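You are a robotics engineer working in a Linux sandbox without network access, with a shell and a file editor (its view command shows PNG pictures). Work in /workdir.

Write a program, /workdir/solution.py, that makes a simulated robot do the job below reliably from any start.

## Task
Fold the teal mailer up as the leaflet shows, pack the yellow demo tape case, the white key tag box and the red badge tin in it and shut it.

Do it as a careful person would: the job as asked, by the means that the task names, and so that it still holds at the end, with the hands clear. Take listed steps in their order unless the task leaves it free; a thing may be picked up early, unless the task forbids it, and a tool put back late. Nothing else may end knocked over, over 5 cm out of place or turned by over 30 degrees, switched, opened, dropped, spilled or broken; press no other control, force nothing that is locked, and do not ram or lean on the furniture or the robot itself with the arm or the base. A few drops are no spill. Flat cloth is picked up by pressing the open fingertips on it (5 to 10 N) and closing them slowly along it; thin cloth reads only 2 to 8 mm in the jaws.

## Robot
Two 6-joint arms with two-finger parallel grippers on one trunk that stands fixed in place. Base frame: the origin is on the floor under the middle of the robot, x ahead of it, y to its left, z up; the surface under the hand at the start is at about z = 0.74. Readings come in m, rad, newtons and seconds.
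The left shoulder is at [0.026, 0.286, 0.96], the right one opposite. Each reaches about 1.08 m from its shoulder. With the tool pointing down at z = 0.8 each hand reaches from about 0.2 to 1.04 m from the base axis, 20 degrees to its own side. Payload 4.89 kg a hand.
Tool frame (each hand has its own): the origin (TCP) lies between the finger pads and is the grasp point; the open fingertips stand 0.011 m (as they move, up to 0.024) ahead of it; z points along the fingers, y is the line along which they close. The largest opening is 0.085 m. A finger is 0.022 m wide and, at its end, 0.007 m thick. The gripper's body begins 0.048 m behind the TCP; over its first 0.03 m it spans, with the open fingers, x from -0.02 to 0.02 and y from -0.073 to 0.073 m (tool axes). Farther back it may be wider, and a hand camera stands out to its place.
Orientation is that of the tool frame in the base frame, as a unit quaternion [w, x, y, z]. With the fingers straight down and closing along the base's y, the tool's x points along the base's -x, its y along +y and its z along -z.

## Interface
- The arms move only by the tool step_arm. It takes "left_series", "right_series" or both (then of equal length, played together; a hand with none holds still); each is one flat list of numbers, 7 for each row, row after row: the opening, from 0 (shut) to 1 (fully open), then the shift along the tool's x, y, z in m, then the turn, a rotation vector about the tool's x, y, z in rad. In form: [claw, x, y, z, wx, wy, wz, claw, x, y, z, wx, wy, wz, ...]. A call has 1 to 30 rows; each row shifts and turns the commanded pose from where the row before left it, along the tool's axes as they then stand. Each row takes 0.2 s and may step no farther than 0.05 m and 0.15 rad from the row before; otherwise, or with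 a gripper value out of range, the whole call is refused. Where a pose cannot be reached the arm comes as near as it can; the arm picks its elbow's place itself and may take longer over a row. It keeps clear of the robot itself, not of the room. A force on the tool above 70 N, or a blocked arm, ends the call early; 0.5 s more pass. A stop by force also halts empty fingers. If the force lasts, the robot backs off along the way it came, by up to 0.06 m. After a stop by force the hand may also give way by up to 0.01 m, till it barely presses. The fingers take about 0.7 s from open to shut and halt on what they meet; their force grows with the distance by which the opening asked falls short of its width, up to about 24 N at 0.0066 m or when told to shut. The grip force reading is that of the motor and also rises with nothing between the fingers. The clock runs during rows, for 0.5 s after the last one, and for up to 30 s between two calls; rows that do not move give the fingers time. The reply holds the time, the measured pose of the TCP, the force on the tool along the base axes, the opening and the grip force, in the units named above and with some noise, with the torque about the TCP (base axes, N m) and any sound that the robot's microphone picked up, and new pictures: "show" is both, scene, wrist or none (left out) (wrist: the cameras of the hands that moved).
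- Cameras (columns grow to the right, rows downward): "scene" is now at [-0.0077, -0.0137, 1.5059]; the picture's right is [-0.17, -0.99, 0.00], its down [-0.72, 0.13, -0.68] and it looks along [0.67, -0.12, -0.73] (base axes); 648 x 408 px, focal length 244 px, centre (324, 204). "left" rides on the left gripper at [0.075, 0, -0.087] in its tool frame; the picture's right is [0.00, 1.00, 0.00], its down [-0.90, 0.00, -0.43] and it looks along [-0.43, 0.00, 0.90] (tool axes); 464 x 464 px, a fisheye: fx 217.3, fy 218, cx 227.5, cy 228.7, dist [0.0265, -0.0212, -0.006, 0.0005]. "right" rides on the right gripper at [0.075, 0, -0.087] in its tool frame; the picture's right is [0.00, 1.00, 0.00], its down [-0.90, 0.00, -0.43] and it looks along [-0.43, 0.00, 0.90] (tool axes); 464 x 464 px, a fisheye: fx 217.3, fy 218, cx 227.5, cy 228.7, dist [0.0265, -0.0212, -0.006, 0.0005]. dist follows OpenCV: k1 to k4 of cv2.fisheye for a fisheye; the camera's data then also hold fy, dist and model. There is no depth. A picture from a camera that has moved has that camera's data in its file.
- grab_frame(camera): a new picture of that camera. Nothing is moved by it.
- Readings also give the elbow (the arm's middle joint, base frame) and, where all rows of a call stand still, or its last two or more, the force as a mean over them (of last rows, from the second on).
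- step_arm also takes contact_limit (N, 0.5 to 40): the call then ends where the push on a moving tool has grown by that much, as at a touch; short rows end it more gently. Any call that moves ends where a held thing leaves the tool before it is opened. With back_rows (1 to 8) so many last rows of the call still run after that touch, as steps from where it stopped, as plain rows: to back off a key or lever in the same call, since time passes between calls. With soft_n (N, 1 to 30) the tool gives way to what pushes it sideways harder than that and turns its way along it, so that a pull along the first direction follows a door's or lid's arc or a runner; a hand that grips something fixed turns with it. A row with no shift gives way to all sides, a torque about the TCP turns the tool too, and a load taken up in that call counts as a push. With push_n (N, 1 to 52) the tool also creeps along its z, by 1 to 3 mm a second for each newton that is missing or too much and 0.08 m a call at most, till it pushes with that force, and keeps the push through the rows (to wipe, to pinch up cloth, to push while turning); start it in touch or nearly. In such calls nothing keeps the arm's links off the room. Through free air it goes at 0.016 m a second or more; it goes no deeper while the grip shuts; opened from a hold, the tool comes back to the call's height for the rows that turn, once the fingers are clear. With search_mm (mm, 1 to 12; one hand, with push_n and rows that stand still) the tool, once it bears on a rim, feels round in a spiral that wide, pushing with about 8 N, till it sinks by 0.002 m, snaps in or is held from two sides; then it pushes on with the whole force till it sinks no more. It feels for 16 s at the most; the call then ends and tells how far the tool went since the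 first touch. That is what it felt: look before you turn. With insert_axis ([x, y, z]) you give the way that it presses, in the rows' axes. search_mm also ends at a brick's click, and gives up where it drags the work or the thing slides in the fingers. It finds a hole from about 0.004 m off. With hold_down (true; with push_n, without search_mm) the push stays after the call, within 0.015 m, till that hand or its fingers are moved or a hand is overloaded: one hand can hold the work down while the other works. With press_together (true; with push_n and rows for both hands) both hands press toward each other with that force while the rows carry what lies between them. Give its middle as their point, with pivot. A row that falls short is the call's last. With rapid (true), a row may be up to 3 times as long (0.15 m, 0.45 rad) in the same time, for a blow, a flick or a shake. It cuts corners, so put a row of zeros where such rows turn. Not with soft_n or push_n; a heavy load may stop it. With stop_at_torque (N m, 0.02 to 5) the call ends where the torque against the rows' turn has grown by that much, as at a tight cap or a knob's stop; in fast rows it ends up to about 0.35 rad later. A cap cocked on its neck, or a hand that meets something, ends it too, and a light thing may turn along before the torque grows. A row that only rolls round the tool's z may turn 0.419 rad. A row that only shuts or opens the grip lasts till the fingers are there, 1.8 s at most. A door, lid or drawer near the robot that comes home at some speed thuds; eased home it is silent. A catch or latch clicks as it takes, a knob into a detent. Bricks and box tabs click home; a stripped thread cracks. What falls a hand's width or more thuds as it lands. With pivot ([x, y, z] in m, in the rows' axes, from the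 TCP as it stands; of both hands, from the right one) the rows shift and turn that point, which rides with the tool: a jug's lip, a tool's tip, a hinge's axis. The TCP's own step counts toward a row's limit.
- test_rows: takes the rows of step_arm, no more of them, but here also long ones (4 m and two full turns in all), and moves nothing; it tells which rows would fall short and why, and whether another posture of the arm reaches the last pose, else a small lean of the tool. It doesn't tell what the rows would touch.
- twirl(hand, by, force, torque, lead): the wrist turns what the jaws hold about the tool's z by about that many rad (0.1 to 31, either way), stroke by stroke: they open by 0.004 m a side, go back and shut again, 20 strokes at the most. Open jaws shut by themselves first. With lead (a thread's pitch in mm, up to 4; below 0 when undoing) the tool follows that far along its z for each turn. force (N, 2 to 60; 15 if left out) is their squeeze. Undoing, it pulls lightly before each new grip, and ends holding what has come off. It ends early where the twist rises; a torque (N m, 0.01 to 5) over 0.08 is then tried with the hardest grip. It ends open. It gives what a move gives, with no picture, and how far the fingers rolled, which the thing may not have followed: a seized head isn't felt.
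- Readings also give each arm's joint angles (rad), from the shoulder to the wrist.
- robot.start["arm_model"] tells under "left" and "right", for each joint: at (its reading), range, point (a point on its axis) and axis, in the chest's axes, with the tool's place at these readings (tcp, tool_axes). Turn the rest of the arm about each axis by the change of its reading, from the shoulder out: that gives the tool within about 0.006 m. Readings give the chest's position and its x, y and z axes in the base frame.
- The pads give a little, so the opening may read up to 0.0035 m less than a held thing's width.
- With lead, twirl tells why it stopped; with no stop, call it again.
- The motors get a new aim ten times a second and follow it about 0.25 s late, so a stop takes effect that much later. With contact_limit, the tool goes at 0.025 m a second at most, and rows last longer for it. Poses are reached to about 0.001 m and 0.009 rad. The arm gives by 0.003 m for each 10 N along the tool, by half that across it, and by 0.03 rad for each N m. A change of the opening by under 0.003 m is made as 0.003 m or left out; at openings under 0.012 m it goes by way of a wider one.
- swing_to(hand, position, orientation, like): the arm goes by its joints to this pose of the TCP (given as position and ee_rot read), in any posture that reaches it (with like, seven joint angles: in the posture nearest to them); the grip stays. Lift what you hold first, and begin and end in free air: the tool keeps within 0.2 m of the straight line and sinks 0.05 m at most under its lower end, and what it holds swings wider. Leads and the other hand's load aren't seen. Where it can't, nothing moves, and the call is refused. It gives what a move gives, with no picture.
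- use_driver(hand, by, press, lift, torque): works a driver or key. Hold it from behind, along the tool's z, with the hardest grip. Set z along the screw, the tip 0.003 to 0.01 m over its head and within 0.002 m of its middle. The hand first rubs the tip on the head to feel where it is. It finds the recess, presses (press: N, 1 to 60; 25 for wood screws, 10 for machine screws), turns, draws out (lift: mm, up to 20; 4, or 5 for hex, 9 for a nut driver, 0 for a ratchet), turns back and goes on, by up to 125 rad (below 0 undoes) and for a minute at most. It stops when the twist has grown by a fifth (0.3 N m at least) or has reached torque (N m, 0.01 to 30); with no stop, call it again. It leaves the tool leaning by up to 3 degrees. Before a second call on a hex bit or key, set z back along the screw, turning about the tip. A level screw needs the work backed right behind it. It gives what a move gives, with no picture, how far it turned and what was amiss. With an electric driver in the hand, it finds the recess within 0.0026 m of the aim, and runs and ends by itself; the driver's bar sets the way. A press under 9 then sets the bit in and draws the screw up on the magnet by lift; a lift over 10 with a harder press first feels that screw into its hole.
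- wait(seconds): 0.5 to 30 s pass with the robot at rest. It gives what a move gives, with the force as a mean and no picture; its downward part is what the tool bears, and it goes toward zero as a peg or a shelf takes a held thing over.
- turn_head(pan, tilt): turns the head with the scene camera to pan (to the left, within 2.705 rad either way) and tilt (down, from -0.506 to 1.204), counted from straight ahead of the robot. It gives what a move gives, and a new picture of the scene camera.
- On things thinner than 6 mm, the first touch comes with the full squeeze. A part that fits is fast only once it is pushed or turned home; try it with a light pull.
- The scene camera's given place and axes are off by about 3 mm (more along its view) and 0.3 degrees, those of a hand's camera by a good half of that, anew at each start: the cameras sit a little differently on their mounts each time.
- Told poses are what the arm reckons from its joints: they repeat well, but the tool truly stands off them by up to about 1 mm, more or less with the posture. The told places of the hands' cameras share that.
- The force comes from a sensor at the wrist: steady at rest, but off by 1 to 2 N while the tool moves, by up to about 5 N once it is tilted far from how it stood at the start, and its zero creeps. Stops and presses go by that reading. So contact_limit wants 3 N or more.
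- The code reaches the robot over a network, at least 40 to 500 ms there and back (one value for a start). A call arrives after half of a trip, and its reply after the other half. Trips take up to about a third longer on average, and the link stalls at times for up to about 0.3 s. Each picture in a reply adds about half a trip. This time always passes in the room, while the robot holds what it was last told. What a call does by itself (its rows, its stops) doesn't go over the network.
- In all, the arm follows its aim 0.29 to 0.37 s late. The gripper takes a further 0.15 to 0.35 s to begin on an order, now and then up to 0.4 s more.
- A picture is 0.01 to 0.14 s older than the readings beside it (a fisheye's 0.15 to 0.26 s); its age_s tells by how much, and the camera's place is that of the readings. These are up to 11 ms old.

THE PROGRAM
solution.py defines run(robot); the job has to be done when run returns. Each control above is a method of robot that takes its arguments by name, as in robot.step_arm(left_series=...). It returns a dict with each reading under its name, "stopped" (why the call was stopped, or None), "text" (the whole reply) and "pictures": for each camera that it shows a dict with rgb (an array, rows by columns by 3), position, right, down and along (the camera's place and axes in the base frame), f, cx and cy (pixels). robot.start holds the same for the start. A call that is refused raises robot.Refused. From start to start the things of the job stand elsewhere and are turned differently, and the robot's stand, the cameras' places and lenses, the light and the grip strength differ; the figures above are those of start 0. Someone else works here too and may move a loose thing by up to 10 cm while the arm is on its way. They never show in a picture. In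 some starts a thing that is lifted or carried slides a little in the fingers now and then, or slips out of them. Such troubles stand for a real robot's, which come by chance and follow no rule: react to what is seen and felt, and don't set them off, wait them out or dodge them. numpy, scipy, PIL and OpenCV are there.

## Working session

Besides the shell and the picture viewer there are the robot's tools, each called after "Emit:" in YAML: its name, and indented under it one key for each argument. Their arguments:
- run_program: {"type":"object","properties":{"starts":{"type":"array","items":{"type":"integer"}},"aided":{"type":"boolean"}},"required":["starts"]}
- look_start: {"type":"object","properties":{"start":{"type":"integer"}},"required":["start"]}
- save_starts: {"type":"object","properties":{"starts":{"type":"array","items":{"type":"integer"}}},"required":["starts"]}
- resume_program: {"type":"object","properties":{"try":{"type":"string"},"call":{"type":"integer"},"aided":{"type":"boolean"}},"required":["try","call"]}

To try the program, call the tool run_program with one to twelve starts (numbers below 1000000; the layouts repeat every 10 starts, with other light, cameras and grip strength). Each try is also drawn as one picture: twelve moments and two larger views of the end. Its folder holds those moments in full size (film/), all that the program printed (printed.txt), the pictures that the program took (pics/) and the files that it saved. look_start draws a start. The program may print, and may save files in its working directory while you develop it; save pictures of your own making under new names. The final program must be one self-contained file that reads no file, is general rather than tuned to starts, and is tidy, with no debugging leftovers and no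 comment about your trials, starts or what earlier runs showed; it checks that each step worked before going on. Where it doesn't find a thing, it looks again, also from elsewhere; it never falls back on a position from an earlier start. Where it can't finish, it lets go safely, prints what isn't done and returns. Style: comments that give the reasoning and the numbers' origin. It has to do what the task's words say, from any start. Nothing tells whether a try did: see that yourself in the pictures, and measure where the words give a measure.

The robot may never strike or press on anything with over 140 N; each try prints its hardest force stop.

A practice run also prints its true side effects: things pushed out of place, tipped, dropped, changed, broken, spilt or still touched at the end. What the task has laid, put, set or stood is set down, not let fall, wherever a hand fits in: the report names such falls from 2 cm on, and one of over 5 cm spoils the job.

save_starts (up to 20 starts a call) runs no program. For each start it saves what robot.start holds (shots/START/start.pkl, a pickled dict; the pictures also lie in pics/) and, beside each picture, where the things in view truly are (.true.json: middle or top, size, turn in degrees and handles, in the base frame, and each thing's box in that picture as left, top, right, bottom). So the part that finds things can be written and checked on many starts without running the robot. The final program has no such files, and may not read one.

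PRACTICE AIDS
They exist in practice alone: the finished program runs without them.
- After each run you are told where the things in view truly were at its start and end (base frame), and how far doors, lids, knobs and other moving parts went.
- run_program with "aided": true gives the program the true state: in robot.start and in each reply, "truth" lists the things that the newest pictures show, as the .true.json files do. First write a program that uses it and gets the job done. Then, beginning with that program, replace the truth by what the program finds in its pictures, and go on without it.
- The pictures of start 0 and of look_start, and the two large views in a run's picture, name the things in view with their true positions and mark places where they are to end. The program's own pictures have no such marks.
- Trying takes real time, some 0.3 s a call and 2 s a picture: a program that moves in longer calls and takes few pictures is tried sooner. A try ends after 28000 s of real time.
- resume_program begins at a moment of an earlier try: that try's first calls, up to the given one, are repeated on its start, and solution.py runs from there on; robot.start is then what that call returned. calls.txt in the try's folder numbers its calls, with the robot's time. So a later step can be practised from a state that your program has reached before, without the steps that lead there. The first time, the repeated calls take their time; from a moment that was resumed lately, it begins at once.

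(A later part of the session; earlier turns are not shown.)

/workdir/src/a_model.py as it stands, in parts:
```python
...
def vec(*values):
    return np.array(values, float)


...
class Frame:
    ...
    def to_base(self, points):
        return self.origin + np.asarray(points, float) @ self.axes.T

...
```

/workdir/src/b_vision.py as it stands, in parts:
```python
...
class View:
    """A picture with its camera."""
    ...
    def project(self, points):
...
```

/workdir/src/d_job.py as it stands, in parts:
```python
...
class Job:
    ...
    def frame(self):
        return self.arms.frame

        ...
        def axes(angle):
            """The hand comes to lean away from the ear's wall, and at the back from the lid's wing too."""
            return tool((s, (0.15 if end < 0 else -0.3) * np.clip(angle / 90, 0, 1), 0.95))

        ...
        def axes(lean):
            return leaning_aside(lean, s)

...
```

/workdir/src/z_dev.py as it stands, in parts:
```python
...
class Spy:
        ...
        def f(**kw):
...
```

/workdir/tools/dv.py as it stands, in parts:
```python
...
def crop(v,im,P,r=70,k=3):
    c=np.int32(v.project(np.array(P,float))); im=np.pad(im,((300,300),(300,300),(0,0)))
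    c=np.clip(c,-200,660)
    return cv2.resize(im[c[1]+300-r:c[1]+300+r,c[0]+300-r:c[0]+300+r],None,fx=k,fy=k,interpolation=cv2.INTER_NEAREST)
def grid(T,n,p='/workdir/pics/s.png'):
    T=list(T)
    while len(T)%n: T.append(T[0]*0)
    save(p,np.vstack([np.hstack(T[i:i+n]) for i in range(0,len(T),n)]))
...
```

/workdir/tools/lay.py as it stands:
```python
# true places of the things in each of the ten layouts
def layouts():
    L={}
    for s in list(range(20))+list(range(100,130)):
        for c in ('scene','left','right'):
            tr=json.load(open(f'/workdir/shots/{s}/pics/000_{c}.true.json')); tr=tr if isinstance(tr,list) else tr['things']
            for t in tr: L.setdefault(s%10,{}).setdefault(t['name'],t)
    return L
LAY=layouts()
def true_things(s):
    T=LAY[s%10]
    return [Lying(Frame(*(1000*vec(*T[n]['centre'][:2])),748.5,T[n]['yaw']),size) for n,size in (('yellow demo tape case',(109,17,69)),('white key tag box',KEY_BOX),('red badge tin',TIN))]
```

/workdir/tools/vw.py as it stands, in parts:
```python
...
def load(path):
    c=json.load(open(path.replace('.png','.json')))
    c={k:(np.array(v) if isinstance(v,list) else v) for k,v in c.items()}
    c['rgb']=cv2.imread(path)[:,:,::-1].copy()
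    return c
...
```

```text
truly, parts that move: teal mailer front wall turns from 90 (shut) to 0 (open) degrees: -0 at the start, -0 to -0 on the way, -0 at the end; teal mailer right front ear turns from 90 (shut) to 0 (open) degrees: -0 at the start, -0 to -0 on the way, -0 at the end; teal mailer right outer wall turns from 90 (shut) to 0 (open) degrees: -0 at the start, -0 to -0 on the way, -0 at the end; teal mailer right wall top turns from 90 (shut) to 0 (open) degrees: 0 at the start, 0 to 0 on the way, 0 at the end; teal mailer left front ear turns from 90 (shut) to 0 (open) degrees: -0 at the start, -0 to -0 on the way, -0 at the end; teal mailer right inner wall turns from 90 (shut) to 0 (open) degrees: 0 at the start, 0 to 0 on the way, 0 at the end; teal mailer back wall turns from 90 (shut) to 0 (open) degrees: -0 at the start, -0 to -0 on the way, -0 at the end; teal mailer right back ear turns from 90 (shut) to 0 (open) degrees: 0 at the start, 0 to 0 on the way, 0 at the end
The mailer is folded, packed and shut.

start 132: the program ran to its end; ended at 77 s after 64 calls; force stops 0; side effects: none; picture: runs/076_start132/film.png
truly, at the start (base frame, m): teal mailer middle [0.652, -0.195, 0.741], turned -114.0 degrees; yellow demo tape case middle [0.74, 0.125, 0.783], turned -90.0 degrees; teal mailer inside top [0.655, -0.197, 0.743], turned -114.0 degrees; white key tag box middle [0.556, 0.08, 0.757], turned 178.0 degrees; red badge tin middle [0.66, 0.125, 0.758], turned -90.0 degrees; teal mailer right wall top middle [0.583, -0.348, 0.741], turned to 0.0 degrees (shut 90.0, open 0.0); teal mailer right inner wall middle [0.567, -0.383, 0.741], turned to 0.0 degrees (shut 90.0, open 0.0); teal mailer right outer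 wall middle [0.599, -0.313, 0.741], turned to -0.0 degrees (shut 90.0, open 0.0); teal mailer right front ear middle [0.519, -0.263, 0.741], turned to -0.0 degrees (shut 90.0, open 0.0); teal mailer right back ear middle [0.689, -0.34, 0.741], turned to 0.0 degrees (shut 90.0, open 0.0); order board middle [0.65, 0.125, 0.744], turned -90.0 degrees; teal mailer front wall middle [0.566, -0.157, 0.741], turned to 0.0 degrees (shut 90.0, open 0.0); teal mailer back wall middle [0.738, -0.234, 0.741], turned to -0.0 degrees (shut 90.0, open 0.0); teal mailer right lid wing middle [0.778, -0.371, 0.741], turned to 0.0 degrees (shut 90.0, open 0.0); yellow patch plug middle [0.762, 0.228, 0.754], turned -90.0 degrees; green patch plug middle [0.762, 0.268, 0.754], turned -90.0 degrees
truly, at the end (base frame, m): teal mailer middle [0.652, -0.195, 0.741], turned -114.0 degrees; yellow demo tape case middle [0.74, 0.125, 0.783], turned -90.0 degrees; teal mailer inside top [0.655, -0.197, 0.743], turned -114.0 degrees; white key tag box middle [0.556, 0.08, 0.757], turned 178.0 degrees; red badge tin middle [0.66, 0.125, 0.758], turned -90.0 degrees; teal mailer left front ear middle [0.614, -0.051, 0.741], turned to -0.0 degrees (shut 90.0, open 0.0); teal mailer left wall top middle [0.72, -0.042, 0.741], turned to 0.0 degrees (shut 90.0, open 0.0); teal mailer left inner wall middle [0.736, -0.007, 0.741], turned to 0.0 degrees (shut 90.0, open 0.0); teal mailer left outer wall middle [0.705, -0.078, 0.741], turned to -0.0 degrees (shut 90.0, open 0.0); order board middle [0.65, 0.125, 0.744], turned -90.0 degrees; purple patch plug middle [0.762, 0.428, 0.754], turned -90.0 degrees; teal mailer left back ear middle [0.784, -0.127, 0.741], turned to 0.0 degrees (shut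 90.0, open 0.0); teal mailer front wall middle [0.566, -0.157, 0.741], turned to 0.0 degrees (shut 90.0, open 0.0); orange patch plug middle [0.762, 0.388, 0.754], turned -90.0 degrees; blue patch plug middle [0.762, 0.348, 0.754], turned -90.0 degrees; red patch plug middle [0.762, 0.308, 0.754], turned -90.0 degrees
truly, parts that move: teal mailer right wall top turns from 90 (shut) to 0 (open) degrees: 0 at the start, 0 to 0 on the way, 0 at the end; teal mailer right inner wall turns from 90 (shut) to 0 (open) degrees: 0 at the start, 0 to 0 on the way, 0 at the end; teal mailer right outer wall turns from 90 (shut) to 0 (open) degrees: -0 at the start, -0 to -0 on the way, -0 at the end; teal mailer right front ear turns from 90 (shut) to 0 (open) degrees: -0 at the start, -0 to -0 on the way, -0 at the end; teal mailer right back ear turns from 90 (shut) to 0 (open) degrees: 0 at the start, 0 to 0 on the way, 0 at the end; teal mailer front wall turns from 90 (shut) to 0 (open) degrees: 0 at the start, 0 to 0 on the way, 0 at the end; teal mailer back wall turns from 90 (shut) to 0 (open) degrees: -0 at the start, -0 to -0 on the way, -0 at the end; teal mailer right lid wing turns from 90 (shut) to 0 (open) degrees: 0 at the start, 0 to 0 on the way, 0 at the end
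The mailer is folded, packed and shut.

start 151: the program ran to its end; ended at 64 s after 64 calls; force stops 0; side effects: none; picture: runs/076_start151/film.png
truly, at the start (base frame, m): teal mailer middle [0.788, -0.257, 0.741], turned -115.0 degrees; yellow demo tape case middle [0.89, 0.075, 0.783], turned -90.0 degrees; teal mailer inside top [0.792, -0.258, 0.743], turned -115.0 degrees; white key tag box middle [0.707, 0.029, 0.757], turned 59.0 degrees; red badge tin middle [0.81, 0.075, 0.758], turned -90.0 degrees; teal mailer right front ear middle [0.655, -0.324, 0.741], turned to -0.0 degrees (shut 90.0, open 0.0); teal mailer right outer wall middle [0.734, -0.374, 0.741], turned to -0.0 degrees (shut 90.0, open 0.0); teal mailer right wall top middle [0.718, -0.41, 0.741], turned to 0.0 degrees (shut 90.0, open 0.0); teal mailer right inner wall middle [0.702, -0.444, 0.741], turned to 0.0 degrees (shut 90.0, open 0.0); teal mailer front wall middle [0.702, -0.218, 0.741], turned to 0.0 degrees (shut 90.0, open 0.0); teal mailer right back ear middle [0.824, -0.401, 0.741], turned to 0.0 degrees (shut 90.0, open 0.0); teal mailer back wall middle [0.874, -0.296, 0.741], turned to -0.0 degrees (shut 90.0, open 0.0); order board middle [0.8, 0.075, 0.744], turned -90.0 degrees; teal mailer left front ear middle [0.752, -0.112, 0.741], turned to -0.0 degrees (shut 90.0, open 0.0); teal mailer right lid wing middle [0.914, -0.433, 0.741], turned to 0.0 degrees (shut 90.0, open 0.0); teal mailer left outer wall middle [0.842, -0.139, 0.741], turned to -0.0 degrees (shut 90.0, open 0.0)
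truly, at the end (base frame, m): teal mailer middle [0.788, -0.257, 0.741], turned -115.0 degrees; yellow demo tape case middle [0.89, 0.075, 0.783], turned -90.0 degrees; teal mailer inside top [0.792, -0.258, 0.743], turned -115.0 degrees; white key tag box middle [0.707, 0.029, 0.757], turned 59.0 degrees; red badge tin middle [0.81, 0.075, 0.758], turned -90.0 degrees; teal mailer left front ear middle [0.752, -0.112, 0.741], turned to -0.0 degrees (shut 90.0, open 0.0); order board middle [0.8, 0.075, 0.744], turned -90.0 degrees; teal mailer left wall top middle [0.858, -0.104, 0.741], turned to 0.0 degrees (shut 90.0, open 0.0); teal mailer left outer wall middle [0.842, -0.139, 0.741], turned to -0.0 degrees (shut 90.0, open 0.0); teal mailer left inner wall middle [0.874, -0.069, 0.741], turned to 0.0 degrees (shut 90.0, open 0.0); teal mailer front wall middle [0.702, -0.218, 0.741], turned to 0.0 degrees (shut 90.0, open 0.0); teal mailer left back ear middle [0.921, -0.19, 0.741], turned to 0.0 degrees (shut 90.0, open 0.0); yellow patch plug middle [0.912, 0.178, 0.754], turned -90.0 degrees; teal mailer right front ear middle [0.655, -0.324, 0.741], turned to -0.0 degrees (shut 90.0, open 0.0); teal mailer back wall middle [0.874, -0.296, 0.741], turned to -0.0 degrees (shut 90.0, open 0.0); green patch plug middle [0.912, 0.218, 0.754], turned -90.0 degrees
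truly, parts that move: teal mailer right front ear turns from 90 (shut) to 0 (open) degrees: -0 at the start, -0 to -0 on the way, -0 at the end; teal mailer right outer wall turns from 90 (shut) to 0 (open) degrees: -0 at the start, -0 to -0 on the way, -0 at the end; teal mailer right wall top turns from 90 (shut) to 0 (open) degrees: 0 at the start, 0 to 0 on the way, 0 at the end; teal mailer right inner wall turns from 90 (shut) to 0 (open) degrees: 0 at the start, 0 to 0 on the way, 0 at the end; teal mailer front wall turns from 90 (shut) to 0 (open) degrees: 0 at the start, 0 to 0 on the way, 0 at the end; teal mailer right back ear turns from 90 (shut) to 0 (open) degrees: 0 at the start, 0 to 0 on the way, 0 at the end; teal mailer back wall turns from 90 (shut) to 0 (open) degrees: -0 at the start, -0 to -0 on the way, -0 at the end; teal mailer left front ear turns from 90 (shut) to 0 (open) degrees: -0 at the start, -0 to -0 on the way, -0 at the end
The mailer is folded, packed and shut.

start 153: the program ran to its end; ended at 81 s after 64 calls; force stops 0; side effects: none; picture: runs/076_start153/film.png
truly, at the start (base frame, m): teal mailer middle [0.672, -0.256, 0.741], turned -108.0 degrees; yellow demo tape case middle [0.733, 0.123, 0.783], turned -89.0 degrees; teal mailer inside top [0.676, -0.257, 0.743], turned -108.0 degrees; white key tag box middle [0.554, 0.165, 0.757], turned -14.0 degrees; red badge tin middle [0.653, 0.122, 0.758], turned -89.0 degrees; teal mailer right outer wall middle [0.632, -0.379, 0.741], turned to -0.0 degrees (shut 90.0, open 0.0); teal mailer right front ear middle [0.547, -0.338, 0.741], turned to -0.0 degrees (shut 90.0, open 0.0); teal mailer right wall top middle [0.62, -0.416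, 0.741], turned to 0.0 degrees (shut 90.0, open 0.0); green patch plug middle [0.762, 0.268, 0.754], turned -90.0 degrees; red patch plug middle [0.762, 0.308, 0.754], turned -90.0 degrees; yellow patch plug middle [0.762, 0.228, 0.754], turned -90.0 degrees; teal mailer right inner wall middle [0.608, -0.452, 0.741], turned to 0.0 degrees (shut 90.0, open 0.0); blue patch plug middle [0.762, 0.348, 0.754], turned -90.0 degrees; orange patch plug middle [0.762, 0.388, 0.754], turned -90.0 degrees; teal mailer front wall middle [0.582, -0.227, 0.741], turned to 0.0 degrees (shut 90.0, open 0.0); teal mailer right back ear middle [0.724, -0.395, 0.741], turned to 0.0 degrees (shut 90.0, open 0.0)
truly, at the end (base frame, m): teal mailer middle [0.672, -0.256, 0.741], turned -108.0 degrees; yellow demo tape case middle [0.733, 0.123, 0.783], turned -89.0 degrees; teal mailer inside top [0.676, -0.257, 0.743], turned -108.0 degrees; white key tag box middle [0.554, 0.165, 0.757], turned -14.0 degrees; red badge tin middle [0.653, 0.122, 0.758], turned -89.0 degrees; teal mailer left inner wall middle [0.735, -0.06, 0.741], turned to 0.0 degrees (shut 90.0, open 0.0); order board middle [0.643, 0.121, 0.744], turned -89.0 degrees; teal mailer left wall top middle [0.724, -0.096, 0.741], turned to 0.0 degrees (shut 90.0, open 0.0); teal mailer left front ear middle [0.619, -0.117, 0.741], turned to -0.0 degrees (shut 90.0, open 0.0); teal mailer left outer wall middle [0.712, -0.133, 0.741], turned to -0.0 degrees (shut 90.0, open 0.0); purple patch plug middle [0.762, 0.428, 0.754], turned -90.0 degrees; orange patch plug middle [0.762, 0.388, 0.754], turned -90.0 degrees; blue patch plug middle [0.762, 0.348, 0.754], turned -90.0 degrees; teal mailer left back ear middle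 [0.796, -0.174, 0.741], turned to 0.0 degrees (shut 90.0, open 0.0); red patch plug middle [0.762, 0.308, 0.754], turned -90.0 degrees; yellow patch plug middle [0.762, 0.228, 0.754], turned -90.0 degrees
truly, parts that move: teal mailer right outer wall turns from 90 (shut) to 0 (open) degrees: -0 at the start, -0 to -0 on the way, -0 at the end; teal mailer right front ear turns from 90 (shut) to 0 (open) degrees: -0 at the start, -0 to -0 on the way, -0 at the end; teal mailer right wall top turns from 90 (shut) to 0 (open) degrees: 0 at the start, 0 to 0 on the way, 0 at the end; teal mailer right inner wall turns from 90 (shut) to 0 (open) degrees: 0 at the start, 0 to 0 on the way, 0 at the end; teal mailer front wall turns from 90 (shut) to 0 (open) degrees: 0 at the start, 0 to 0 on the way, 0 at the end; teal mailer right back ear turns from 90 (shut) to 0 (open) degrees: 0 at the start, 0 to 0 on the way, 0 at the end; teal mailer left back ear turns from 90 (shut) to 0 (open) degrees: 0 at the start, 0 to 0 on the way, 0 at the end; teal mailer left outer wall turns from 90 (shut) to 0 (open) degrees: -0 at the start, -0 to -0 on the way, -0 at the end
The mailer is folded, packed and shut.

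start 124: the program ran to its end; ended at 65 s after 64 calls; force stops 0; side effects: none; picture: runs/076_start124/film.png
truly, at the start (base frame, m): teal mailer middle [0.774, -0.175, 0.741], turned -131.0 degrees; yellow demo tape case middle [0.89, 0.125, 0.783], turned -90.0 degrees; teal mailer inside top [0.777, -0.177, 0.743], turned -131.0 degrees; white key tag box middle [0.689, 0.08, 0.757], turned -114.0 degrees; red badge tin middle [0.81, 0.125, 0.758], turned -90.0 degrees; teal mailer right inner wall middle [0.638, -0.329, 0.741], turned to 0.0 degrees (shut 90.0, open 0.0); teal mailer right wall top middle [0.663, -0.301, 0.741], turned to 0.0 degrees (shut 90.0, open 0.0); teal mailer right outer wall middle [0.689, -0.271, 0.741], turned to -0.0 degrees (shut 90.0, open 0.0); teal mailer right front ear middle [0.628, -0.2, 0.741], turned to -0.0 degrees (shut 90.0, open 0.0); teal mailer right back ear middle [0.767, -0.323, 0.741], turned to 0.0 degrees (shut 90.0, open 0.0); teal mailer front wall middle [0.704, -0.112, 0.741], turned to 0.0 degrees (shut 90.0, open 0.0); teal mailer right lid wing middle [0.843, -0.38, 0.741], turned to 0.0 degrees (shut 90.0, open 0.0); teal mailer back wall middle [0.846, -0.237, 0.741], turned to -0.0 degrees (shut 90.0, open 0.0); order board middle [0.8, 0.125, 0.744], turned -90.0 degrees; teal mailer lid middle [0.915, -0.299, 0.741], turned to -0.0 degrees (shut 90.0, open 0.0)
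truly, at the end (base frame, m): teal mailer middle [0.774, -0.175, 0.741], turned -131.0 degrees; yellow demo tape case middle [0.89, 0.125, 0.783], turned -90.0 degrees; teal mailer inside top [0.777, -0.177, 0.743], turned -131.0 degrees; white key tag box middle [0.689, 0.08, 0.757], turned -114.0 degrees; red badge tin middle [0.81, 0.125, 0.758], turned -90.0 degrees; teal mailer left front ear middle [0.782, -0.026, 0.741], turned to -0.0 degrees (shut 90.0, open 0.0); teal mailer front wall middle [0.704, -0.112, 0.741], turned to 0.0 degrees (shut 90.0, open 0.0); order board middle [0.8, 0.125, 0.744], turned -90.0 degrees; teal mailer left outer wall middle [0.86, -0.078, 0.741], turned to -0.0 degrees (shut 90.0, open 0.0); teal mailer left wall top middle [0.885, -0.049, 0.741], turned to 0.0 degrees (shut 90.0, open 0.0); teal mailer left inner wall middle [0.911, -0.02, 0.741], turned to 0.0 degrees (shut 90.0, open 0.0); teal mailer right front ear middle [0.628, -0.2, 0.741], turned to -0.0 degrees (shut 90.0, open 0.0); teal mailer left back ear middle [0.921, -0.149, 0.741], turned to 0.0 degrees (shut 90.0, open 0.0); teal mailer back wall middle [0.846, -0.237, 0.741], turned to -0.0 degrees (shut 90.0, open 0.0); teal mailer right outer wall middle [0.689, -0.271, 0.741], turned to -0.0 degrees (shut 90.0, open 0.0); teal mailer right wall top middle [0.663, -0.301, 0.741], turned to 0.0 degrees (shut 90.0, open 0.0)
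truly, parts that move: teal mailer right inner wall turns from 90 (shut) to 0 (open) degrees: 0 at the start, 0 to 0 on the way, 0 at the end; teal mailer right wall top turns from 90 (shut) to 0 (open) degrees: 0 at the start, 0 to 0 on the way, 0 at the end; teal mailer right outer wall turns from 90 (shut) to 0 (open) degrees: -0 at the start, -0 to -0 on the way, -0 at the end; teal mailer right front ear turns from 90 (shut) to 0 (open) degrees: -0 at the start, -0 to -0 on the way, -0 at the end; teal mailer right back ear turns from 90 (shut) to 0 (open) degrees: 0 at the start, 0 to 0 on the way, 0 at the end; teal mailer front wall turns from 90 (shut) to 0 (open) degrees: 0 at the start, 0 to 0 on the way, 0 at the end; teal mailer right lid wing turns from 90 (shut) to 0 (open) degrees: 0 at the start, 0 to 0 on the way, 0 at the end; teal mailer back wall turns from 90 (shut) to 0 (open) degrees: -0 at the start, -0 to -0 on the way, -0 at the end
The mailer is folded, packed and shut.

start 168: the program ran to its end; ended at 76 s after 64 calls; force stops 0; side effects: none; picture: runs/076_start168/film.png
truly, at the start (base frame, m): teal mailer middle [0.663, -0.054, 0.741], turned -106.0 degrees; yellow demo tape case middle [0.79, 0.275, 0.783], turned -90.0 degrees; teal mailer inside top [0.667, -0.055, 0.743], turned -106.0 degrees; white key tag box middle [0.599, 0.318, 0.757], turned -57.0 degrees; red badge tin middle [0.71, 0.275, 0.758], turned -90.0 degrees; teal mailer right front ear middle [0.541, -0.139, 0.741], turned to -0.0 degrees (shut 90.0, open 0.0); teal mailer front wall middle [0.573, -0.027, 0.741], turned to 0.0 degrees (shut 90.0, open 0.0); teal mailer right outer wall middle [0.627, -0.178, 0.741], turned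 to -0.0 degrees (shut 90.0, open 0.0); teal mailer right wall top middle [0.617, -0.215, 0.741], turned to 0.0 degrees (shut 90.0, open 0.0); order board middle [0.7, 0.275, 0.744], turned -90.0 degrees; teal mailer right inner wall middle [0.606, -0.252, 0.741], turned to 0.0 degrees (shut 90.0, open 0.0); yellow patch plug middle [0.812, 0.378, 0.754], turned -90.0 degrees; green patch plug middle [0.812, 0.418, 0.754], turned -90.0 degrees; teal mailer right back ear middle [0.72, -0.191, 0.741], turned to 0.0 degrees (shut 90.0, open 0.0); teal mailer left front ear middle [0.606, 0.084, 0.741], turned to -0.0 degrees (shut 90.0, open 0.0); red patch plug middle [0.812, 0.458, 0.754], turned -90.0 degrees
truly, at the end (base frame, m): teal mailer middle [0.663, -0.054, 0.741], turned -106.0 degrees; yellow demo tape case middle [0.79, 0.275, 0.783], turned -90.0 degrees; teal mailer inside top [0.667, -0.055, 0.743], turned -106.0 degrees; white key tag box middle [0.599, 0.318, 0.757], turned -57.0 degrees; red badge tin middle [0.71, 0.275, 0.758], turned -90.0 degrees; teal mailer left inner wall middle [0.721, 0.144, 0.741], turned to 0.0 degrees (shut 90.0, open 0.0); teal mailer left wall top middle [0.71, 0.108, 0.741], turned to 0.0 degrees (shut 90.0, open 0.0); teal mailer left outer wall middle [0.699, 0.07, 0.741], turned to -0.0 degrees (shut 90.0, open 0.0); order board middle [0.7, 0.275, 0.744], turned -90.0 degrees; teal mailer left front ear middle [0.606, 0.084, 0.741], turned to -0.0 degrees (shut 90.0, open 0.0); teal mailer left back ear middle [0.785, 0.032, 0.741], turned to 0.0 degrees (shut 90.0, open 0.0); purple patch plug middle [0.812, 0.578, 0.754], turned -90.0 degrees; teal mailer left lid wing middle [0.874, -0.002, 0.741], turned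 to 0.0 degrees (shut 90.0, open 0.0); teal mailer front wall middle [0.573, -0.027, 0.741], turned to 0.0 degrees (shut 90.0, open 0.0); yellow patch plug middle [0.812, 0.378, 0.754], turned -90.0 degrees; orange patch plug middle [0.812, 0.538, 0.754], turned -90.0 degrees
truly, parts that move: teal mailer right front ear turns from 90 (shut) to 0 (open) degrees: -0 at the start, -0 to -0 on the way, -0 at the end; teal mailer front wall turns from 90 (shut) to 0 (open) degrees: 0 at the start, 0 to 0 on the way, 0 at the end; teal mailer right outer wall turns from 90 (shut) to 0 (open) degrees: -0 at the start, -0 to -0 on the way, -0 at the end; teal mailer right wall top turns from 90 (shut) to 0 (open) degrees: 0 at the start, 0 to 0 on the way, 0 at the end; teal mailer right inner wall turns from 90 (shut) to 0 (open) degrees: 0 at the start, 0 to 0 on the way, 0 at the end; teal mailer right back ear turns from 90 (shut) to 0 (open) degrees: 0 at the start, 0 to 0 on the way, 0 at the end; teal mailer left front ear turns from 90 (shut) to 0 (open) degrees: -0 at the start, -0 to -0 on the way, -0 at the end; teal mailer left inner wall turns from 90 (shut) to 0 (open) degrees: 0 at the start, 0 to 0 on the way, 0 at the end
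The mailer is folded, packed and shut.

start 106: the program ran to its end; ended at 67 s after 64 calls; force stops 0; side effects: none; picture: runs/076_start106/film.png
truly, at the start (base frame, m): teal mailer middle [0.582, -0.121, 0.741], turned -76.0 degrees; yellow demo tape case middle [0.74, 0.225, 0.783], turned -90.0 degrees; teal mailer inside top [0.586, -0.12, 0.743], turned -76.0 degrees; white key tag box middle [0.547, 0.192, 0.757], turned -73.0 degrees; red badge tin middle [0.66, 0.225, 0.758], turned -90.0 degrees; teal mailer right outer wall middle [0.613, -0.246, 0.741], turned to -0.0 degrees (shut 90.0, open 0.0); teal mailer front wall middle [0.49, -0.143, 0.741], turned to 0.0 degrees (shut 90.0, open 0.0); teal mailer right front ear middle [0.52, -0.256, 0.741], turned to -0.0 degrees (shut 90.0, open 0.0); teal mailer right wall top middle [0.622, -0.284, 0.741], turned to 0.0 degrees (shut 90.0, open 0.0); teal mailer back wall middle [0.674, -0.098, 0.741], turned to -0.0 degrees (shut 90.0, open 0.0); teal mailer right back ear middle [0.7, -0.211, 0.741], turned to 0.0 degrees (shut 90.0, open 0.0); teal mailer right inner wall middle [0.632, -0.321, 0.741], turned to 0.0 degrees (shut 90.0, open 0.0); order board middle [0.65, 0.225, 0.744], turned -90.0 degrees; teal mailer left outer wall middle [0.551, 0.004, 0.741], turned to -0.0 degrees (shut 90.0, open 0.0); teal mailer left front ear middle [0.463, -0.03, 0.741], turned to -0.0 degrees (shut 90.0, open 0.0); teal mailer left back ear middle [0.644, 0.015, 0.741], turned to 0.0 degrees (shut 90.0, open 0.0)
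truly, at the end (base frame, m): teal mailer middle [0.582, -0.121, 0.741], turned -76.0 degrees; yellow demo tape case middle [0.74, 0.225, 0.783], turned -90.0 degrees; teal mailer inside top [0.586, -0.12, 0.743], turned -76.0 degrees; white key tag box middle [0.547, 0.192, 0.757], turned -73.0 degrees; red badge tin middle [0.66, 0.225, 0.758], turned -90.0 degrees; teal mailer left back ear middle [0.644, 0.015, 0.741], turned to 0.0 degrees (shut 90.0, open 0.0); teal mailer left lid wing middle [0.738, 0.03, 0.741], turned to 0.0 degrees (shut 90.0, open 0.0); order board middle [0.65, 0.225, 0.744], turned -90.0 degrees; teal mailer left inner wall middle [0.532, 0.079, 0.741], turned to 0.0 degrees (shut 90.0, open 0.0); teal mailer left wall top middle [0.541, 0.042, 0.741], turned to 0.0 degrees (shut 90.0, open 0.0); teal mailer left outer wall middle [0.551, 0.004, 0.741], turned to -0.0 degrees (shut 90.0, open 0.0); purple patch plug middle [0.762, 0.528, 0.754], turned -90.0 degrees; orange patch plug middle [0.762, 0.488, 0.754], turned -90.0 degrees; teal mailer back wall middle [0.674, -0.098, 0.741], turned to -0.0 degrees (shut 90.0, open 0.0); blue patch plug middle [0.762, 0.448, 0.754], turned -90.0 degrees; teal mailer lid middle [0.764, -0.076, 0.741], turned to -0.0 degrees (shut 90.0, open 0.0)
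truly, parts that move: teal mailer right outer wall turns from 90 (shut) to 0 (open) degrees: -0 at the start, -0 to -0 on the way, -0 at the end; teal mailer front wall turns from 90 (shut) to 0 (open) degrees: 0 at the start, 0 to 0 on the way, 0 at the end; teal mailer right front ear turns from 90 (shut) to 0 (open) degrees: -0 at the start, -0 to -0 on the way, -0 at the end; teal mailer right wall top turns from 90 (shut) to 0 (open) degrees: 0 at the start, 0 to 0 on the way, 0 at the end; teal mailer back wall turns from 90 (shut) to 0 (open) degrees: -0 at the start, -0 to -0 on the way, -0 at the end; teal mailer right back ear turns from 90 (shut) to 0 (open) degrees: 0 at the start, 0 to 0 on the way, 0 at the end; teal mailer right inner wall turns from 90 (shut) to 0 (open) degrees: 0 at the start, 0 to 0 on the way, 0 at the end; teal mailer left outer wall turns from 90 (shut) to 0 (open) degrees: -0 at the start, -0 to -0 on the way, -0 at the end
The mailer is folded, packed and shut.

start 177: the program ran to its end; ended at 96 s after 64 calls; force stops 0; side effects: none; picture: runs/076_start177/film.png
truly, at the start (base frame, m): teal mailer middle [0.726, -0.141, 0.741], turned -103.0 degrees; yellow demo tape case middle [0.89, 0.175, 0.783], turned -90.0 degrees; teal mailer inside top [0.73, -0.142, 0.743], turned -103.0 degrees; white key tag box middle [0.68, 0.166, 0.757], turned 101.0 degrees; red badge tin middle [0.81, 0.175, 0.758], turned -90.0 degrees; teal mailer right inner wall middle [0.68, -0.342, 0.741], turned to 0.0 degrees (shut 90.0, open 0.0); teal mailer right wall top middle [0.688, -0.305, 0.741], turned to 0.0 degrees (shut 90.0, open 0.0); teal mailer right outer wall middle [0.697, -0.267, 0.741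], turned to -0.0 degrees (shut 90.0, open 0.0); teal mailer right front ear middle [0.609, -0.234, 0.741], turned to -0.0 degrees (shut 90.0, open 0.0); teal mailer right back ear middle [0.791, -0.276, 0.741], turned to 0.0 degrees (shut 90.0, open 0.0); teal mailer front wall middle [0.634, -0.12, 0.741], turned to 0.0 degrees (shut 90.0, open 0.0); teal mailer right lid wing middle [0.884, -0.289, 0.741], turned to 0.0 degrees (shut 90.0, open 0.0); teal mailer back wall middle [0.818, -0.163, 0.741], turned to -0.0 degrees (shut 90.0, open 0.0); order board middle [0.8, 0.175, 0.744], turned -90.0 degrees; teal mailer lid middle [0.909, -0.183, 0.741], turned to -0.0 degrees (shut 90.0, open 0.0); teal mailer left front ear middle [0.661, -0.007, 0.741], turned to -0.0 degrees (shut 90.0, open 0.0)
truly, at the end (base frame, m): teal mailer middle [0.726, -0.141, 0.741], turned -103.0 degrees; yellow demo tape case middle [0.89, 0.175, 0.783], turned -90.0 degrees; teal mailer inside top [0.73, -0.142, 0.743], turned -103.0 degrees; white key tag box middle [0.68, 0.166, 0.757], turned 101.0 degrees; red badge tin middle [0.81, 0.175, 0.758], turned -90.0 degrees; teal mailer left inner wall middle [0.772, 0.06, 0.741], turned to 0.0 degrees (shut 90.0, open 0.0); teal mailer left wall top middle [0.764, 0.022, 0.741], turned to 0.0 degrees (shut 90.0, open 0.0); teal mailer left outer wall middle [0.755, -0.016, 0.741], turned to -0.0 degrees (shut 90.0, open 0.0); teal mailer left front ear middle [0.661, -0.007, 0.741], turned to -0.0 degrees (shut 90.0, open 0.0); order board middle [0.8, 0.175, 0.744], turned -90.0 degrees; teal mailer left back ear middle [0.843, -0.049, 0.741], turned to 0.0 degrees (shut 90.0, open 0.0); teal mailer front wall middle [0.634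, -0.12, 0.741], turned to 0.0 degrees (shut 90.0, open 0.0); teal mailer back wall middle [0.818, -0.163, 0.741], turned to -0.0 degrees (shut 90.0, open 0.0); teal mailer left lid wing middle [0.933, -0.078, 0.741], turned to 0.0 degrees (shut 90.0, open 0.0); yellow patch plug middle [0.912, 0.278, 0.754], turned -90.0 degrees; teal mailer lid middle [0.909, -0.183, 0.741], turned to -0.0 degrees (shut 90.0, open 0.0)
truly, parts that move: teal mailer right inner wall turns from 90 (shut) to 0 (open) degrees: 0 at the start, 0 to 0 on the way, 0 at the end; teal mailer right wall top turns from 90 (shut) to 0 (open) degrees: 0 at the start, 0 to 0 on the way, 0 at the end; teal mailer right outer wall turns from 90 (shut) to 0 (open) degrees: -0 at the start, -0 to -0 on the way, -0 at the end; teal mailer right front ear turns from 90 (shut) to 0 (open) degrees: -0 at the start, -0 to -0 on the way, -0 at the end; teal mailer right back ear turns from 90 (shut) to 0 (open) degrees: 0 at the start, 0 to 0 on the way, 0 at the end; teal mailer front wall turns from 90 (shut) to 0 (open) degrees: 0 at the start, 0 to 0 on the way, 0 at the end; teal mailer right lid wing turns from 90 (shut) to 0 (open) degrees: 0 at the start, 0 to 0 on the way, 0 at the end; teal mailer back wall turns from 90 (shut) to 0 (open) degrees: -0 at the start, -0 to -0 on the way, -0 at the end
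The mailer is folded, packed and shut.

start 152: the program ran to its end; ended at 74 s after 64 calls; force stops 0; side effects: none; picture: runs/076_start152/film.png
truly, at the start (base frame, m): teal mailer middle [0.652, -0.195, 0.741], turned -114.0 degrees; yellow demo tape case middle [0.74, 0.125, 0.783], turned -90.0 degrees; teal mailer inside top [0.655, -0.197, 0.743], turned -114.0 degrees; white key tag box middle [0.556, 0.08, 0.757], turned 178.0 degrees; red badge tin middle [0.66, 0.125, 0.758], turned -90.0 degrees; red patch plug middle [0.762, 0.308, 0.754], turned -90.0 degrees; blue patch plug middle [0.762, 0.348, 0.754], turned -90.0 degrees; green patch plug middle [0.762, 0.268, 0.754], turned -90.0 degrees; orange patch plug middle [0.762, 0.388, 0.754], turned -90.0 degrees; yellow patch plug middle [0.762, 0.228, 0.754], turned -90.0 degrees; purple patch plug middle [0.762, 0.428, 0.754], turned -90.0 degrees; order board middle [0.65, 0.125, 0.744], turned -90.0 degrees; red patch lead middle [0.895, 0.308, 0.752]; blue patch lead middle [0.895, 0.348, 0.752]; green patch lead middle [0.895, 0.268, 0.752]; patch lead board middle [0.895, 0.328, 0.744], turned -90.0 degrees
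truly, at the end (base frame, m): teal mailer middle [0.652, -0.195, 0.741], turned -114.0 degrees; yellow demo tape case middle [0.74, 0.125, 0.783], turned -90.0 degrees; teal mailer inside top [0.655, -0.197, 0.743], turned -114.0 degrees; white key tag box middle [0.556, 0.08, 0.757], turned 178.0 degrees; red badge tin middle [0.66, 0.125, 0.758], turned -90.0 degrees; teal mailer left front ear middle [0.614, -0.051, 0.741], turned to -0.0 degrees (shut 90.0, open 0.0); teal mailer left wall top middle [0.72, -0.042, 0.741], turned to 0.0 degrees (shut 90.0, open 0.0); teal mailer left inner wall middle [0.736, -0.007, 0.741], turned to 0.0 degrees (shut 90.0, open 0.0); teal mailer left outer wall middle [0.705, -0.078, 0.741], turned to -0.0 degrees (shut 90.0, open 0.0); order board middle [0.65, 0.125, 0.744], turned -90.0 degrees; purple patch plug middle [0.762, 0.428, 0.754], turned -90.0 degrees; teal mailer left back ear middle [0.784, -0.127, 0.741], turned to 0.0 degrees (shut 90.0, open 0.0); orange patch plug middle [0.762, 0.388, 0.754], turned -90.0 degrees; teal mailer front wall middle [0.566, -0.157, 0.741], turned to 0.0 degrees (shut 90.0, open 0.0); blue patch plug middle [0.762, 0.348, 0.754], turned -90.0 degrees; red patch plug middle [0.762, 0.308, 0.754], turned -90.0 degrees
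truly, parts that move: teal mailer back wall turns from 90 (shut) to 0 (open) degrees: -0 at the start, -0 to -0 on the way, -0 at the end; teal mailer left back ear turns from 90 (shut) to 0 (open) degrees: 0 at the start, 0 to 0 on the way, 0 at the end; teal mailer left outer wall turns from 90 (shut) to 0 (open) degrees: -0 at the start, -0 to -0 on the way, -0 at the end; teal mailer lid turns from 90 (shut) to 0 (open) degrees: -0 at the start, -0 to -0 on the way, -0 at the end; teal mailer left lid wing turns from 90 (shut) to 0 (open) degrees: 0 at the start, 0 to 0 on the way, 0 at the end; teal mailer left wall top turns from 90 (shut) to 0 (open) degrees: 0 at the start, 0 to 0 on the way, 0 at the end; teal mailer right lid wing turns from 90 (shut) to 0 (open) degrees: 0 at the start, 0 to 0 on the way, 0 at the end; teal mailer right back ear turns from 90 (shut) to 0 (open) degrees: 0 at the start, 0 to 0 on the way, 0 at the end
The mailer is folded, packed and shut.

start 117: the program ran to its end; ended at 65 s after 64 calls; force stops 0; side effects: none; picture: runs/076_start117/film.png
truly, at the start (base frame, m): teal mailer middle [0.726, -0.141, 0.741], turned -103.0 degrees; yellow demo tape case middle [0.89, 0.175, 0.783], turned -90.0 degrees; teal mailer inside top [0.73, -0.142, 0.743], turned -103.0 degrees; white key tag box middle [0.68, 0.166, 0.757], turned 101.0 degrees; red badge tin middle [0.81, 0.175, 0.758], turned -90.0 degrees; teal mailer right outer wall middle [0.697, -0.267, 0.741], turned to -0.0 degrees (shut 90.0, open 0.0); teal mailer right wall top middle [0.688, -0.305, 0.741], turned to 0.0 degrees (shut 90.0, open 0.0); teal mailer right front ear middle [0.609, -0.234, 0.741], turned to -0.0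 degrees (shut 90.0, open 0.0); teal mailer right inner wall middle [0.68, -0.342, 0.741], turned to 0.0 degrees (shut 90.0, open 0.0); teal mailer right back ear middle [0.791, -0.276, 0.741], turned to 0.0 degrees (shut 90.0, open 0.0); teal mailer front wall middle [0.634, -0.12, 0.741], turned to 0.0 degrees (shut 90.0, open 0.0); teal mailer back wall middle [0.818, -0.163, 0.741], turned to -0.0 degrees (shut 90.0, open 0.0); teal mailer right lid wing middle [0.884, -0.289, 0.741], turned to 0.0 degrees (shut 90.0, open 0.0); teal mailer lid middle [0.909, -0.183, 0.741], turned to -0.0 degrees (shut 90.0, open 0.0); teal mailer left front ear middle [0.661, -0.007, 0.741], turned to -0.0 degrees (shut 90.0, open 0.0); teal mailer left outer wall middle [0.755, -0.016, 0.741], turned to -0.0 degrees (shut 90.0, open 0.0)
truly, at the end (base frame, m): teal mailer middle [0.726, -0.141, 0.741], turned -103.0 degrees; yellow demo tape case middle [0.89, 0.175, 0.783], turned -90.0 degrees; teal mailer inside top [0.73, -0.142, 0.743], turned -103.0 degrees; white key tag box middle [0.68, 0.166, 0.757], turned 101.0 degrees; red badge tin middle [0.81, 0.175, 0.758], turned -90.0 degrees; teal mailer left inner wall middle [0.772, 0.06, 0.741], turned to 0.0 degrees (shut 90.0, open 0.0); teal mailer left wall top middle [0.764, 0.022, 0.741], turned to 0.0 degrees (shut 90.0, open 0.0); teal mailer left outer wall middle [0.755, -0.016, 0.741], turned to -0.0 degrees (shut 90.0, open 0.0); teal mailer left front ear middle [0.661, -0.007, 0.741], turned to -0.0 degrees (shut 90.0, open 0.0); order board middle [0.8, 0.175, 0.744], turned -90.0 degrees; teal mailer left back ear middle [0.843, -0.049, 0.741], turned to 0.0 degrees (shut 90.0, open 0.0); teal mailer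 front wall middle [0.634, -0.12, 0.741], turned to 0.0 degrees (shut 90.0, open 0.0); teal mailer back wall middle [0.818, -0.163, 0.741], turned to -0.0 degrees (shut 90.0, open 0.0); teal mailer left lid wing middle [0.933, -0.078, 0.741], turned to 0.0 degrees (shut 90.0, open 0.0); yellow patch plug middle [0.912, 0.278, 0.754], turned -90.0 degrees; teal mailer lid middle [0.909, -0.183, 0.741], turned to -0.0 degrees (shut 90.0, open 0.0)
truly, parts that move: teal mailer right outer wall turns from 90 (shut) to 0 (open) degrees: -0 at the start, -0 to -0 on the way, -0 at the end; teal mailer right wall top turns from 90 (shut) to 0 (open) degrees: 0 at the start, 0 to 0 on the way, 0 at the end; teal mailer right front ear turns from 90 (shut) to 0 (open) degrees: -0 at the start, -0 to -0 on the way, -0 at the end; teal mailer right inner wall turns from 90 (shut) to 0 (open) degrees: 0 at the start, 0 to 0 on the way, 0 at the end; teal mailer right back ear turns from 90 (shut) to 0 (open) degrees: 0 at the start, 0 to 0 on the way, 0 at the end; teal mailer front wall turns from 90 (shut) to 0 (open) degrees: 0 at the start, 0 to 0 on the way, 0 at the end; teal mailer back wall turns from 90 (shut) to 0 (open) degrees: -0 at the start, -0 to -0 on the way, -0 at the end; teal mailer right lid wing turns from 90 (shut) to 0 (open) degrees: 0 at the start, 0 to 0 on the way, 0 at the end
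The mailer is folded, packed and shut.
```

```bash
cd /workdir && cat >> tools/lay.py <<'E'
def hard():
    out={}
    for d in sorted(glob.glob('/workdir/runs/076_*')):
        fs=[f for f in sorted(glob.glob(d+'/pics/*.png')) if not f.split('/')[-1].startswith('000')]
        tags=[l.strip() for l in open(d+'/tags.txt')]; assert len(tags)==len(fs),(d,len(tags),len(fs))
        out[int(d.split('start')[1])]=dict(zip(tags,fs))
    return out
E
cat > /tmp/a.py <<'E'
exec(open('/workdir/tools/dv.py').read()); exec(open('/workdir/tools/lay.py').read())
H=hard(); T=[]
for s in (71,74,109,132,153):
    for k in (0,1):
        l=true_things(s)[k]
        for tag in [f'{k} {c}' for c in 'ABCDE']+['right','scene']:
            v=View(load(H[s][tag])); P=l.frame.origin+(0,0,l.size[2]/2)
            r=int(v.lens['f']*75/np.linalg.norm(P-v.place))
            im=cv2.resize(crop(v,np.uint8(v.lens['rgb']),P,r,1),(170,170),interpolation=cv2.INTER_CUBIC); cv2.putText(im,f'{s} {tag}',(2,12),0,0.4,(0,0,255),1); T.append(im)
    k=2; l=true_things(s)[k]
    for tag in [f'{k} {c}' for c in 'ABCDE']+['right','scene']:
        pass
for s in (74,109):
    k=2; l=true_things(s)[k]
    for tag in [f'{k} {c}' for c in 'ABCDE']+['right','scene']:
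            v=View(load(H[s][tag])); P=l.frame.origin+(0,0,l.size[2]/2)
            r=int(v.lens['f']*75/np.linalg.norm(P-v.place))
            im=cv2.resize(crop(v,np.uint8(v.lens['rgb']),P,r,1),(170,170),interpolation=cv2.INTER_CUBIC); cv2.putText(im,f'{s} {tag}',(2,12),0,0.4,(0,0,255),1); T.append(im)
grid(T,14)
E
python3 /tmp/a.py
```

```text
(no output)
```

View /workdir/pics/s.png

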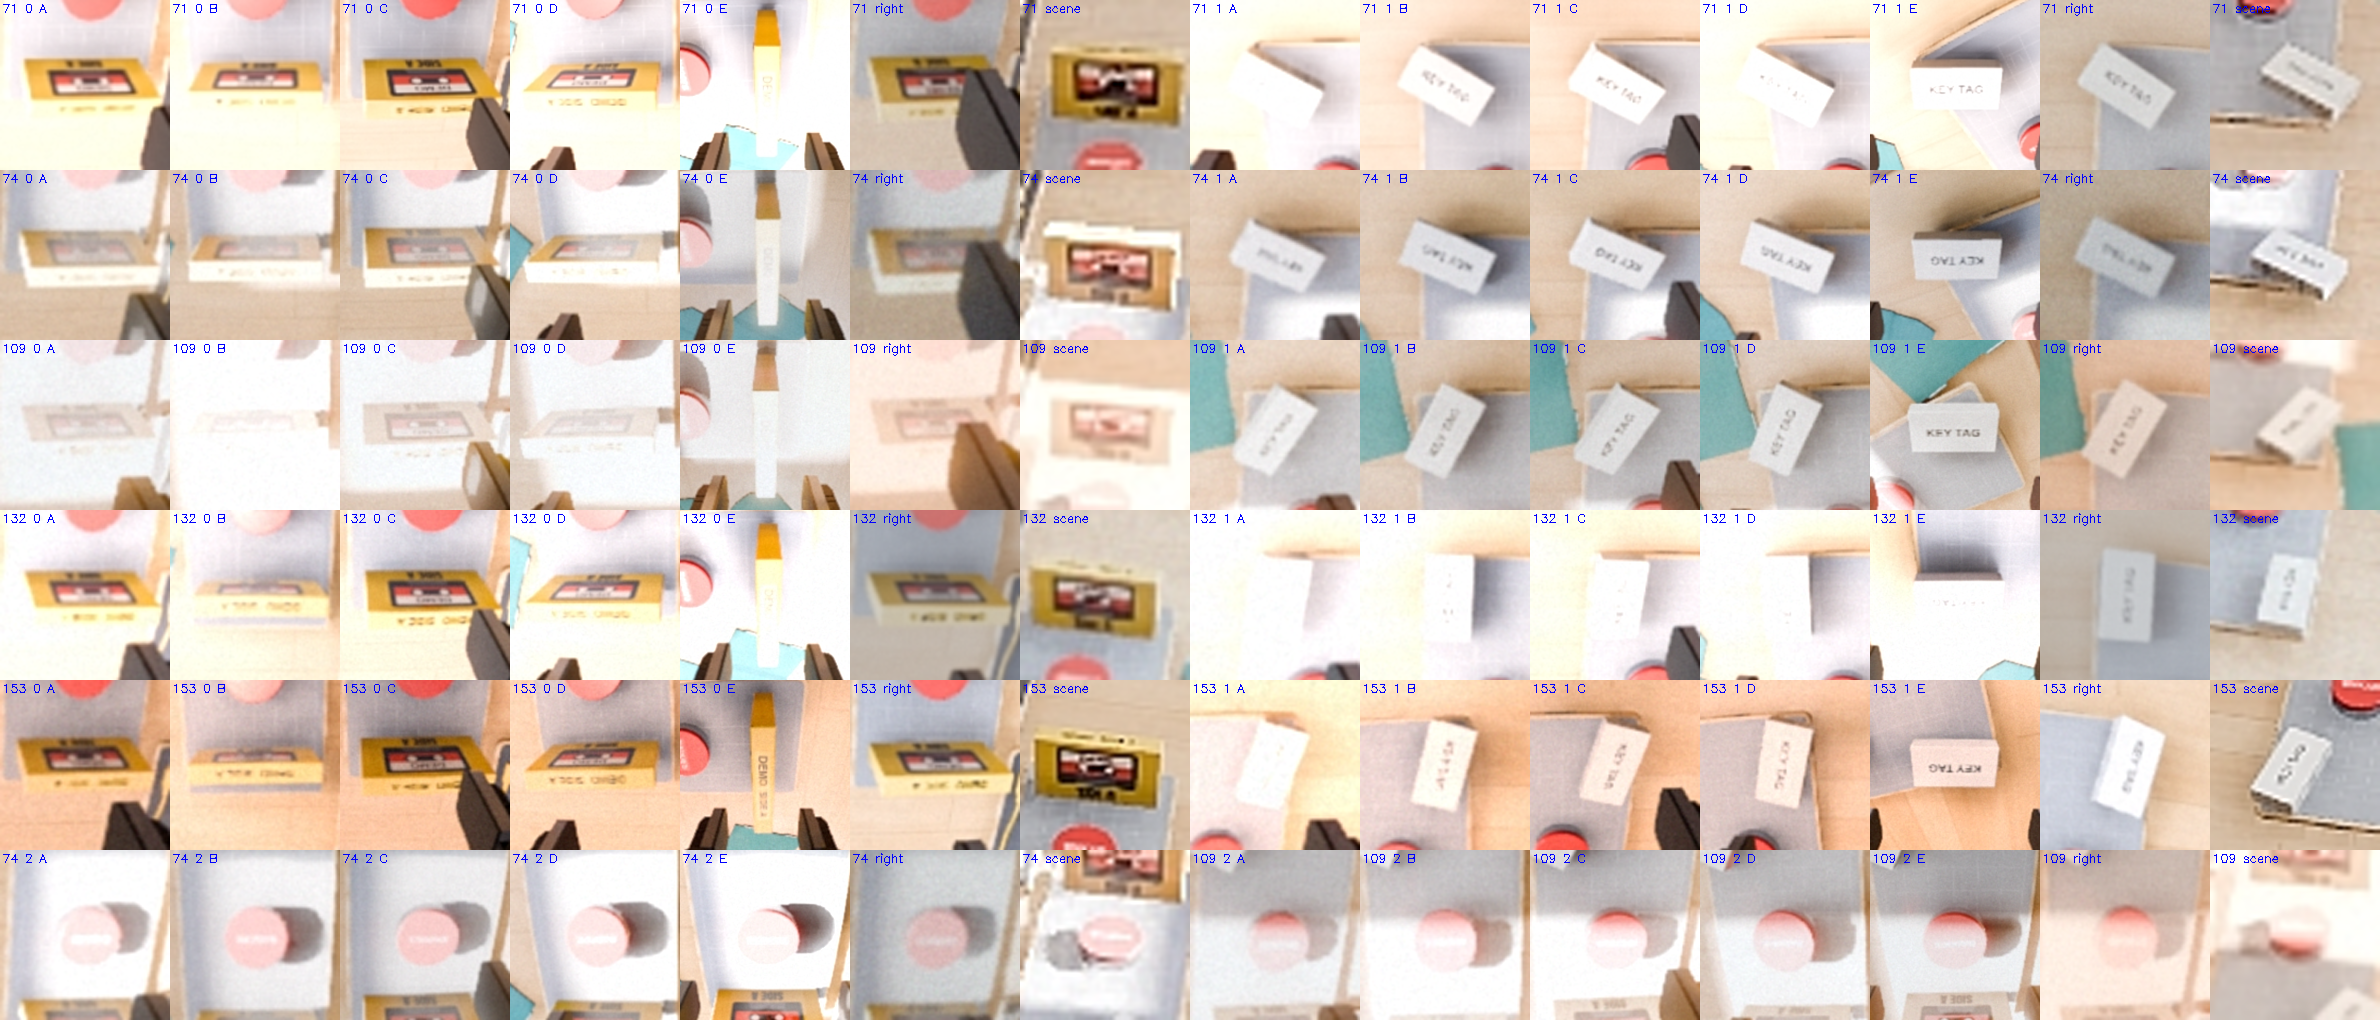

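```bash
cd /workdir && cat > /tmp/a.py <<'E'
exec(open('/workdir/tools/dv.py').read()); exec(open('/workdir/tools/lay.py').read())
H=hard(); T=[]
def rect(v,O,U,W,ur,wr,k=4):
    u,w=np.meshgrid(np.arange(*ur,1/k),np.arange(wr[1],wr[0],-1/k))
    px=v.project(O+u[...,None]*U+w[...,None]*W).astype(np.float32); im=cv2.remap(np.uint8(v.lens['rgb']),px,None,cv2.INTER_CUBIC)
    for a in range(-60,61,10): cv2.line(im,(int((a-ur[0])*k),0),(int((a-ur[0])*k),8),(0,0,255))
    for a in range(-60,81,10): cv2.line(im,(0,int((wr[1]-a)*k)),(8,int((wr[1]-a)*k)),(0,0,255))
    return im
for s in (151,124,177):
    l=true_things(s)[0]; v=View(load(H[s]['2 E']))
    T.append(rect(v,l.frame.to_base((0,-8.5,0)),l.frame.axes[:,0],vec(0,0,1),(-65,65),(-10,80)))
for s in (151,124,177):
    l=true_things(s)[2]; v=View(load(H[s]['2 E']))
    T.append(rect(v,l.frame.to_base((0,0,18)),l.frame.axes[:,0],l.frame.axes[:,1],(-65,65),(-45,45)))
grid(T,3)
E
python3 /tmp/a.py
```

```text
(no output)
```

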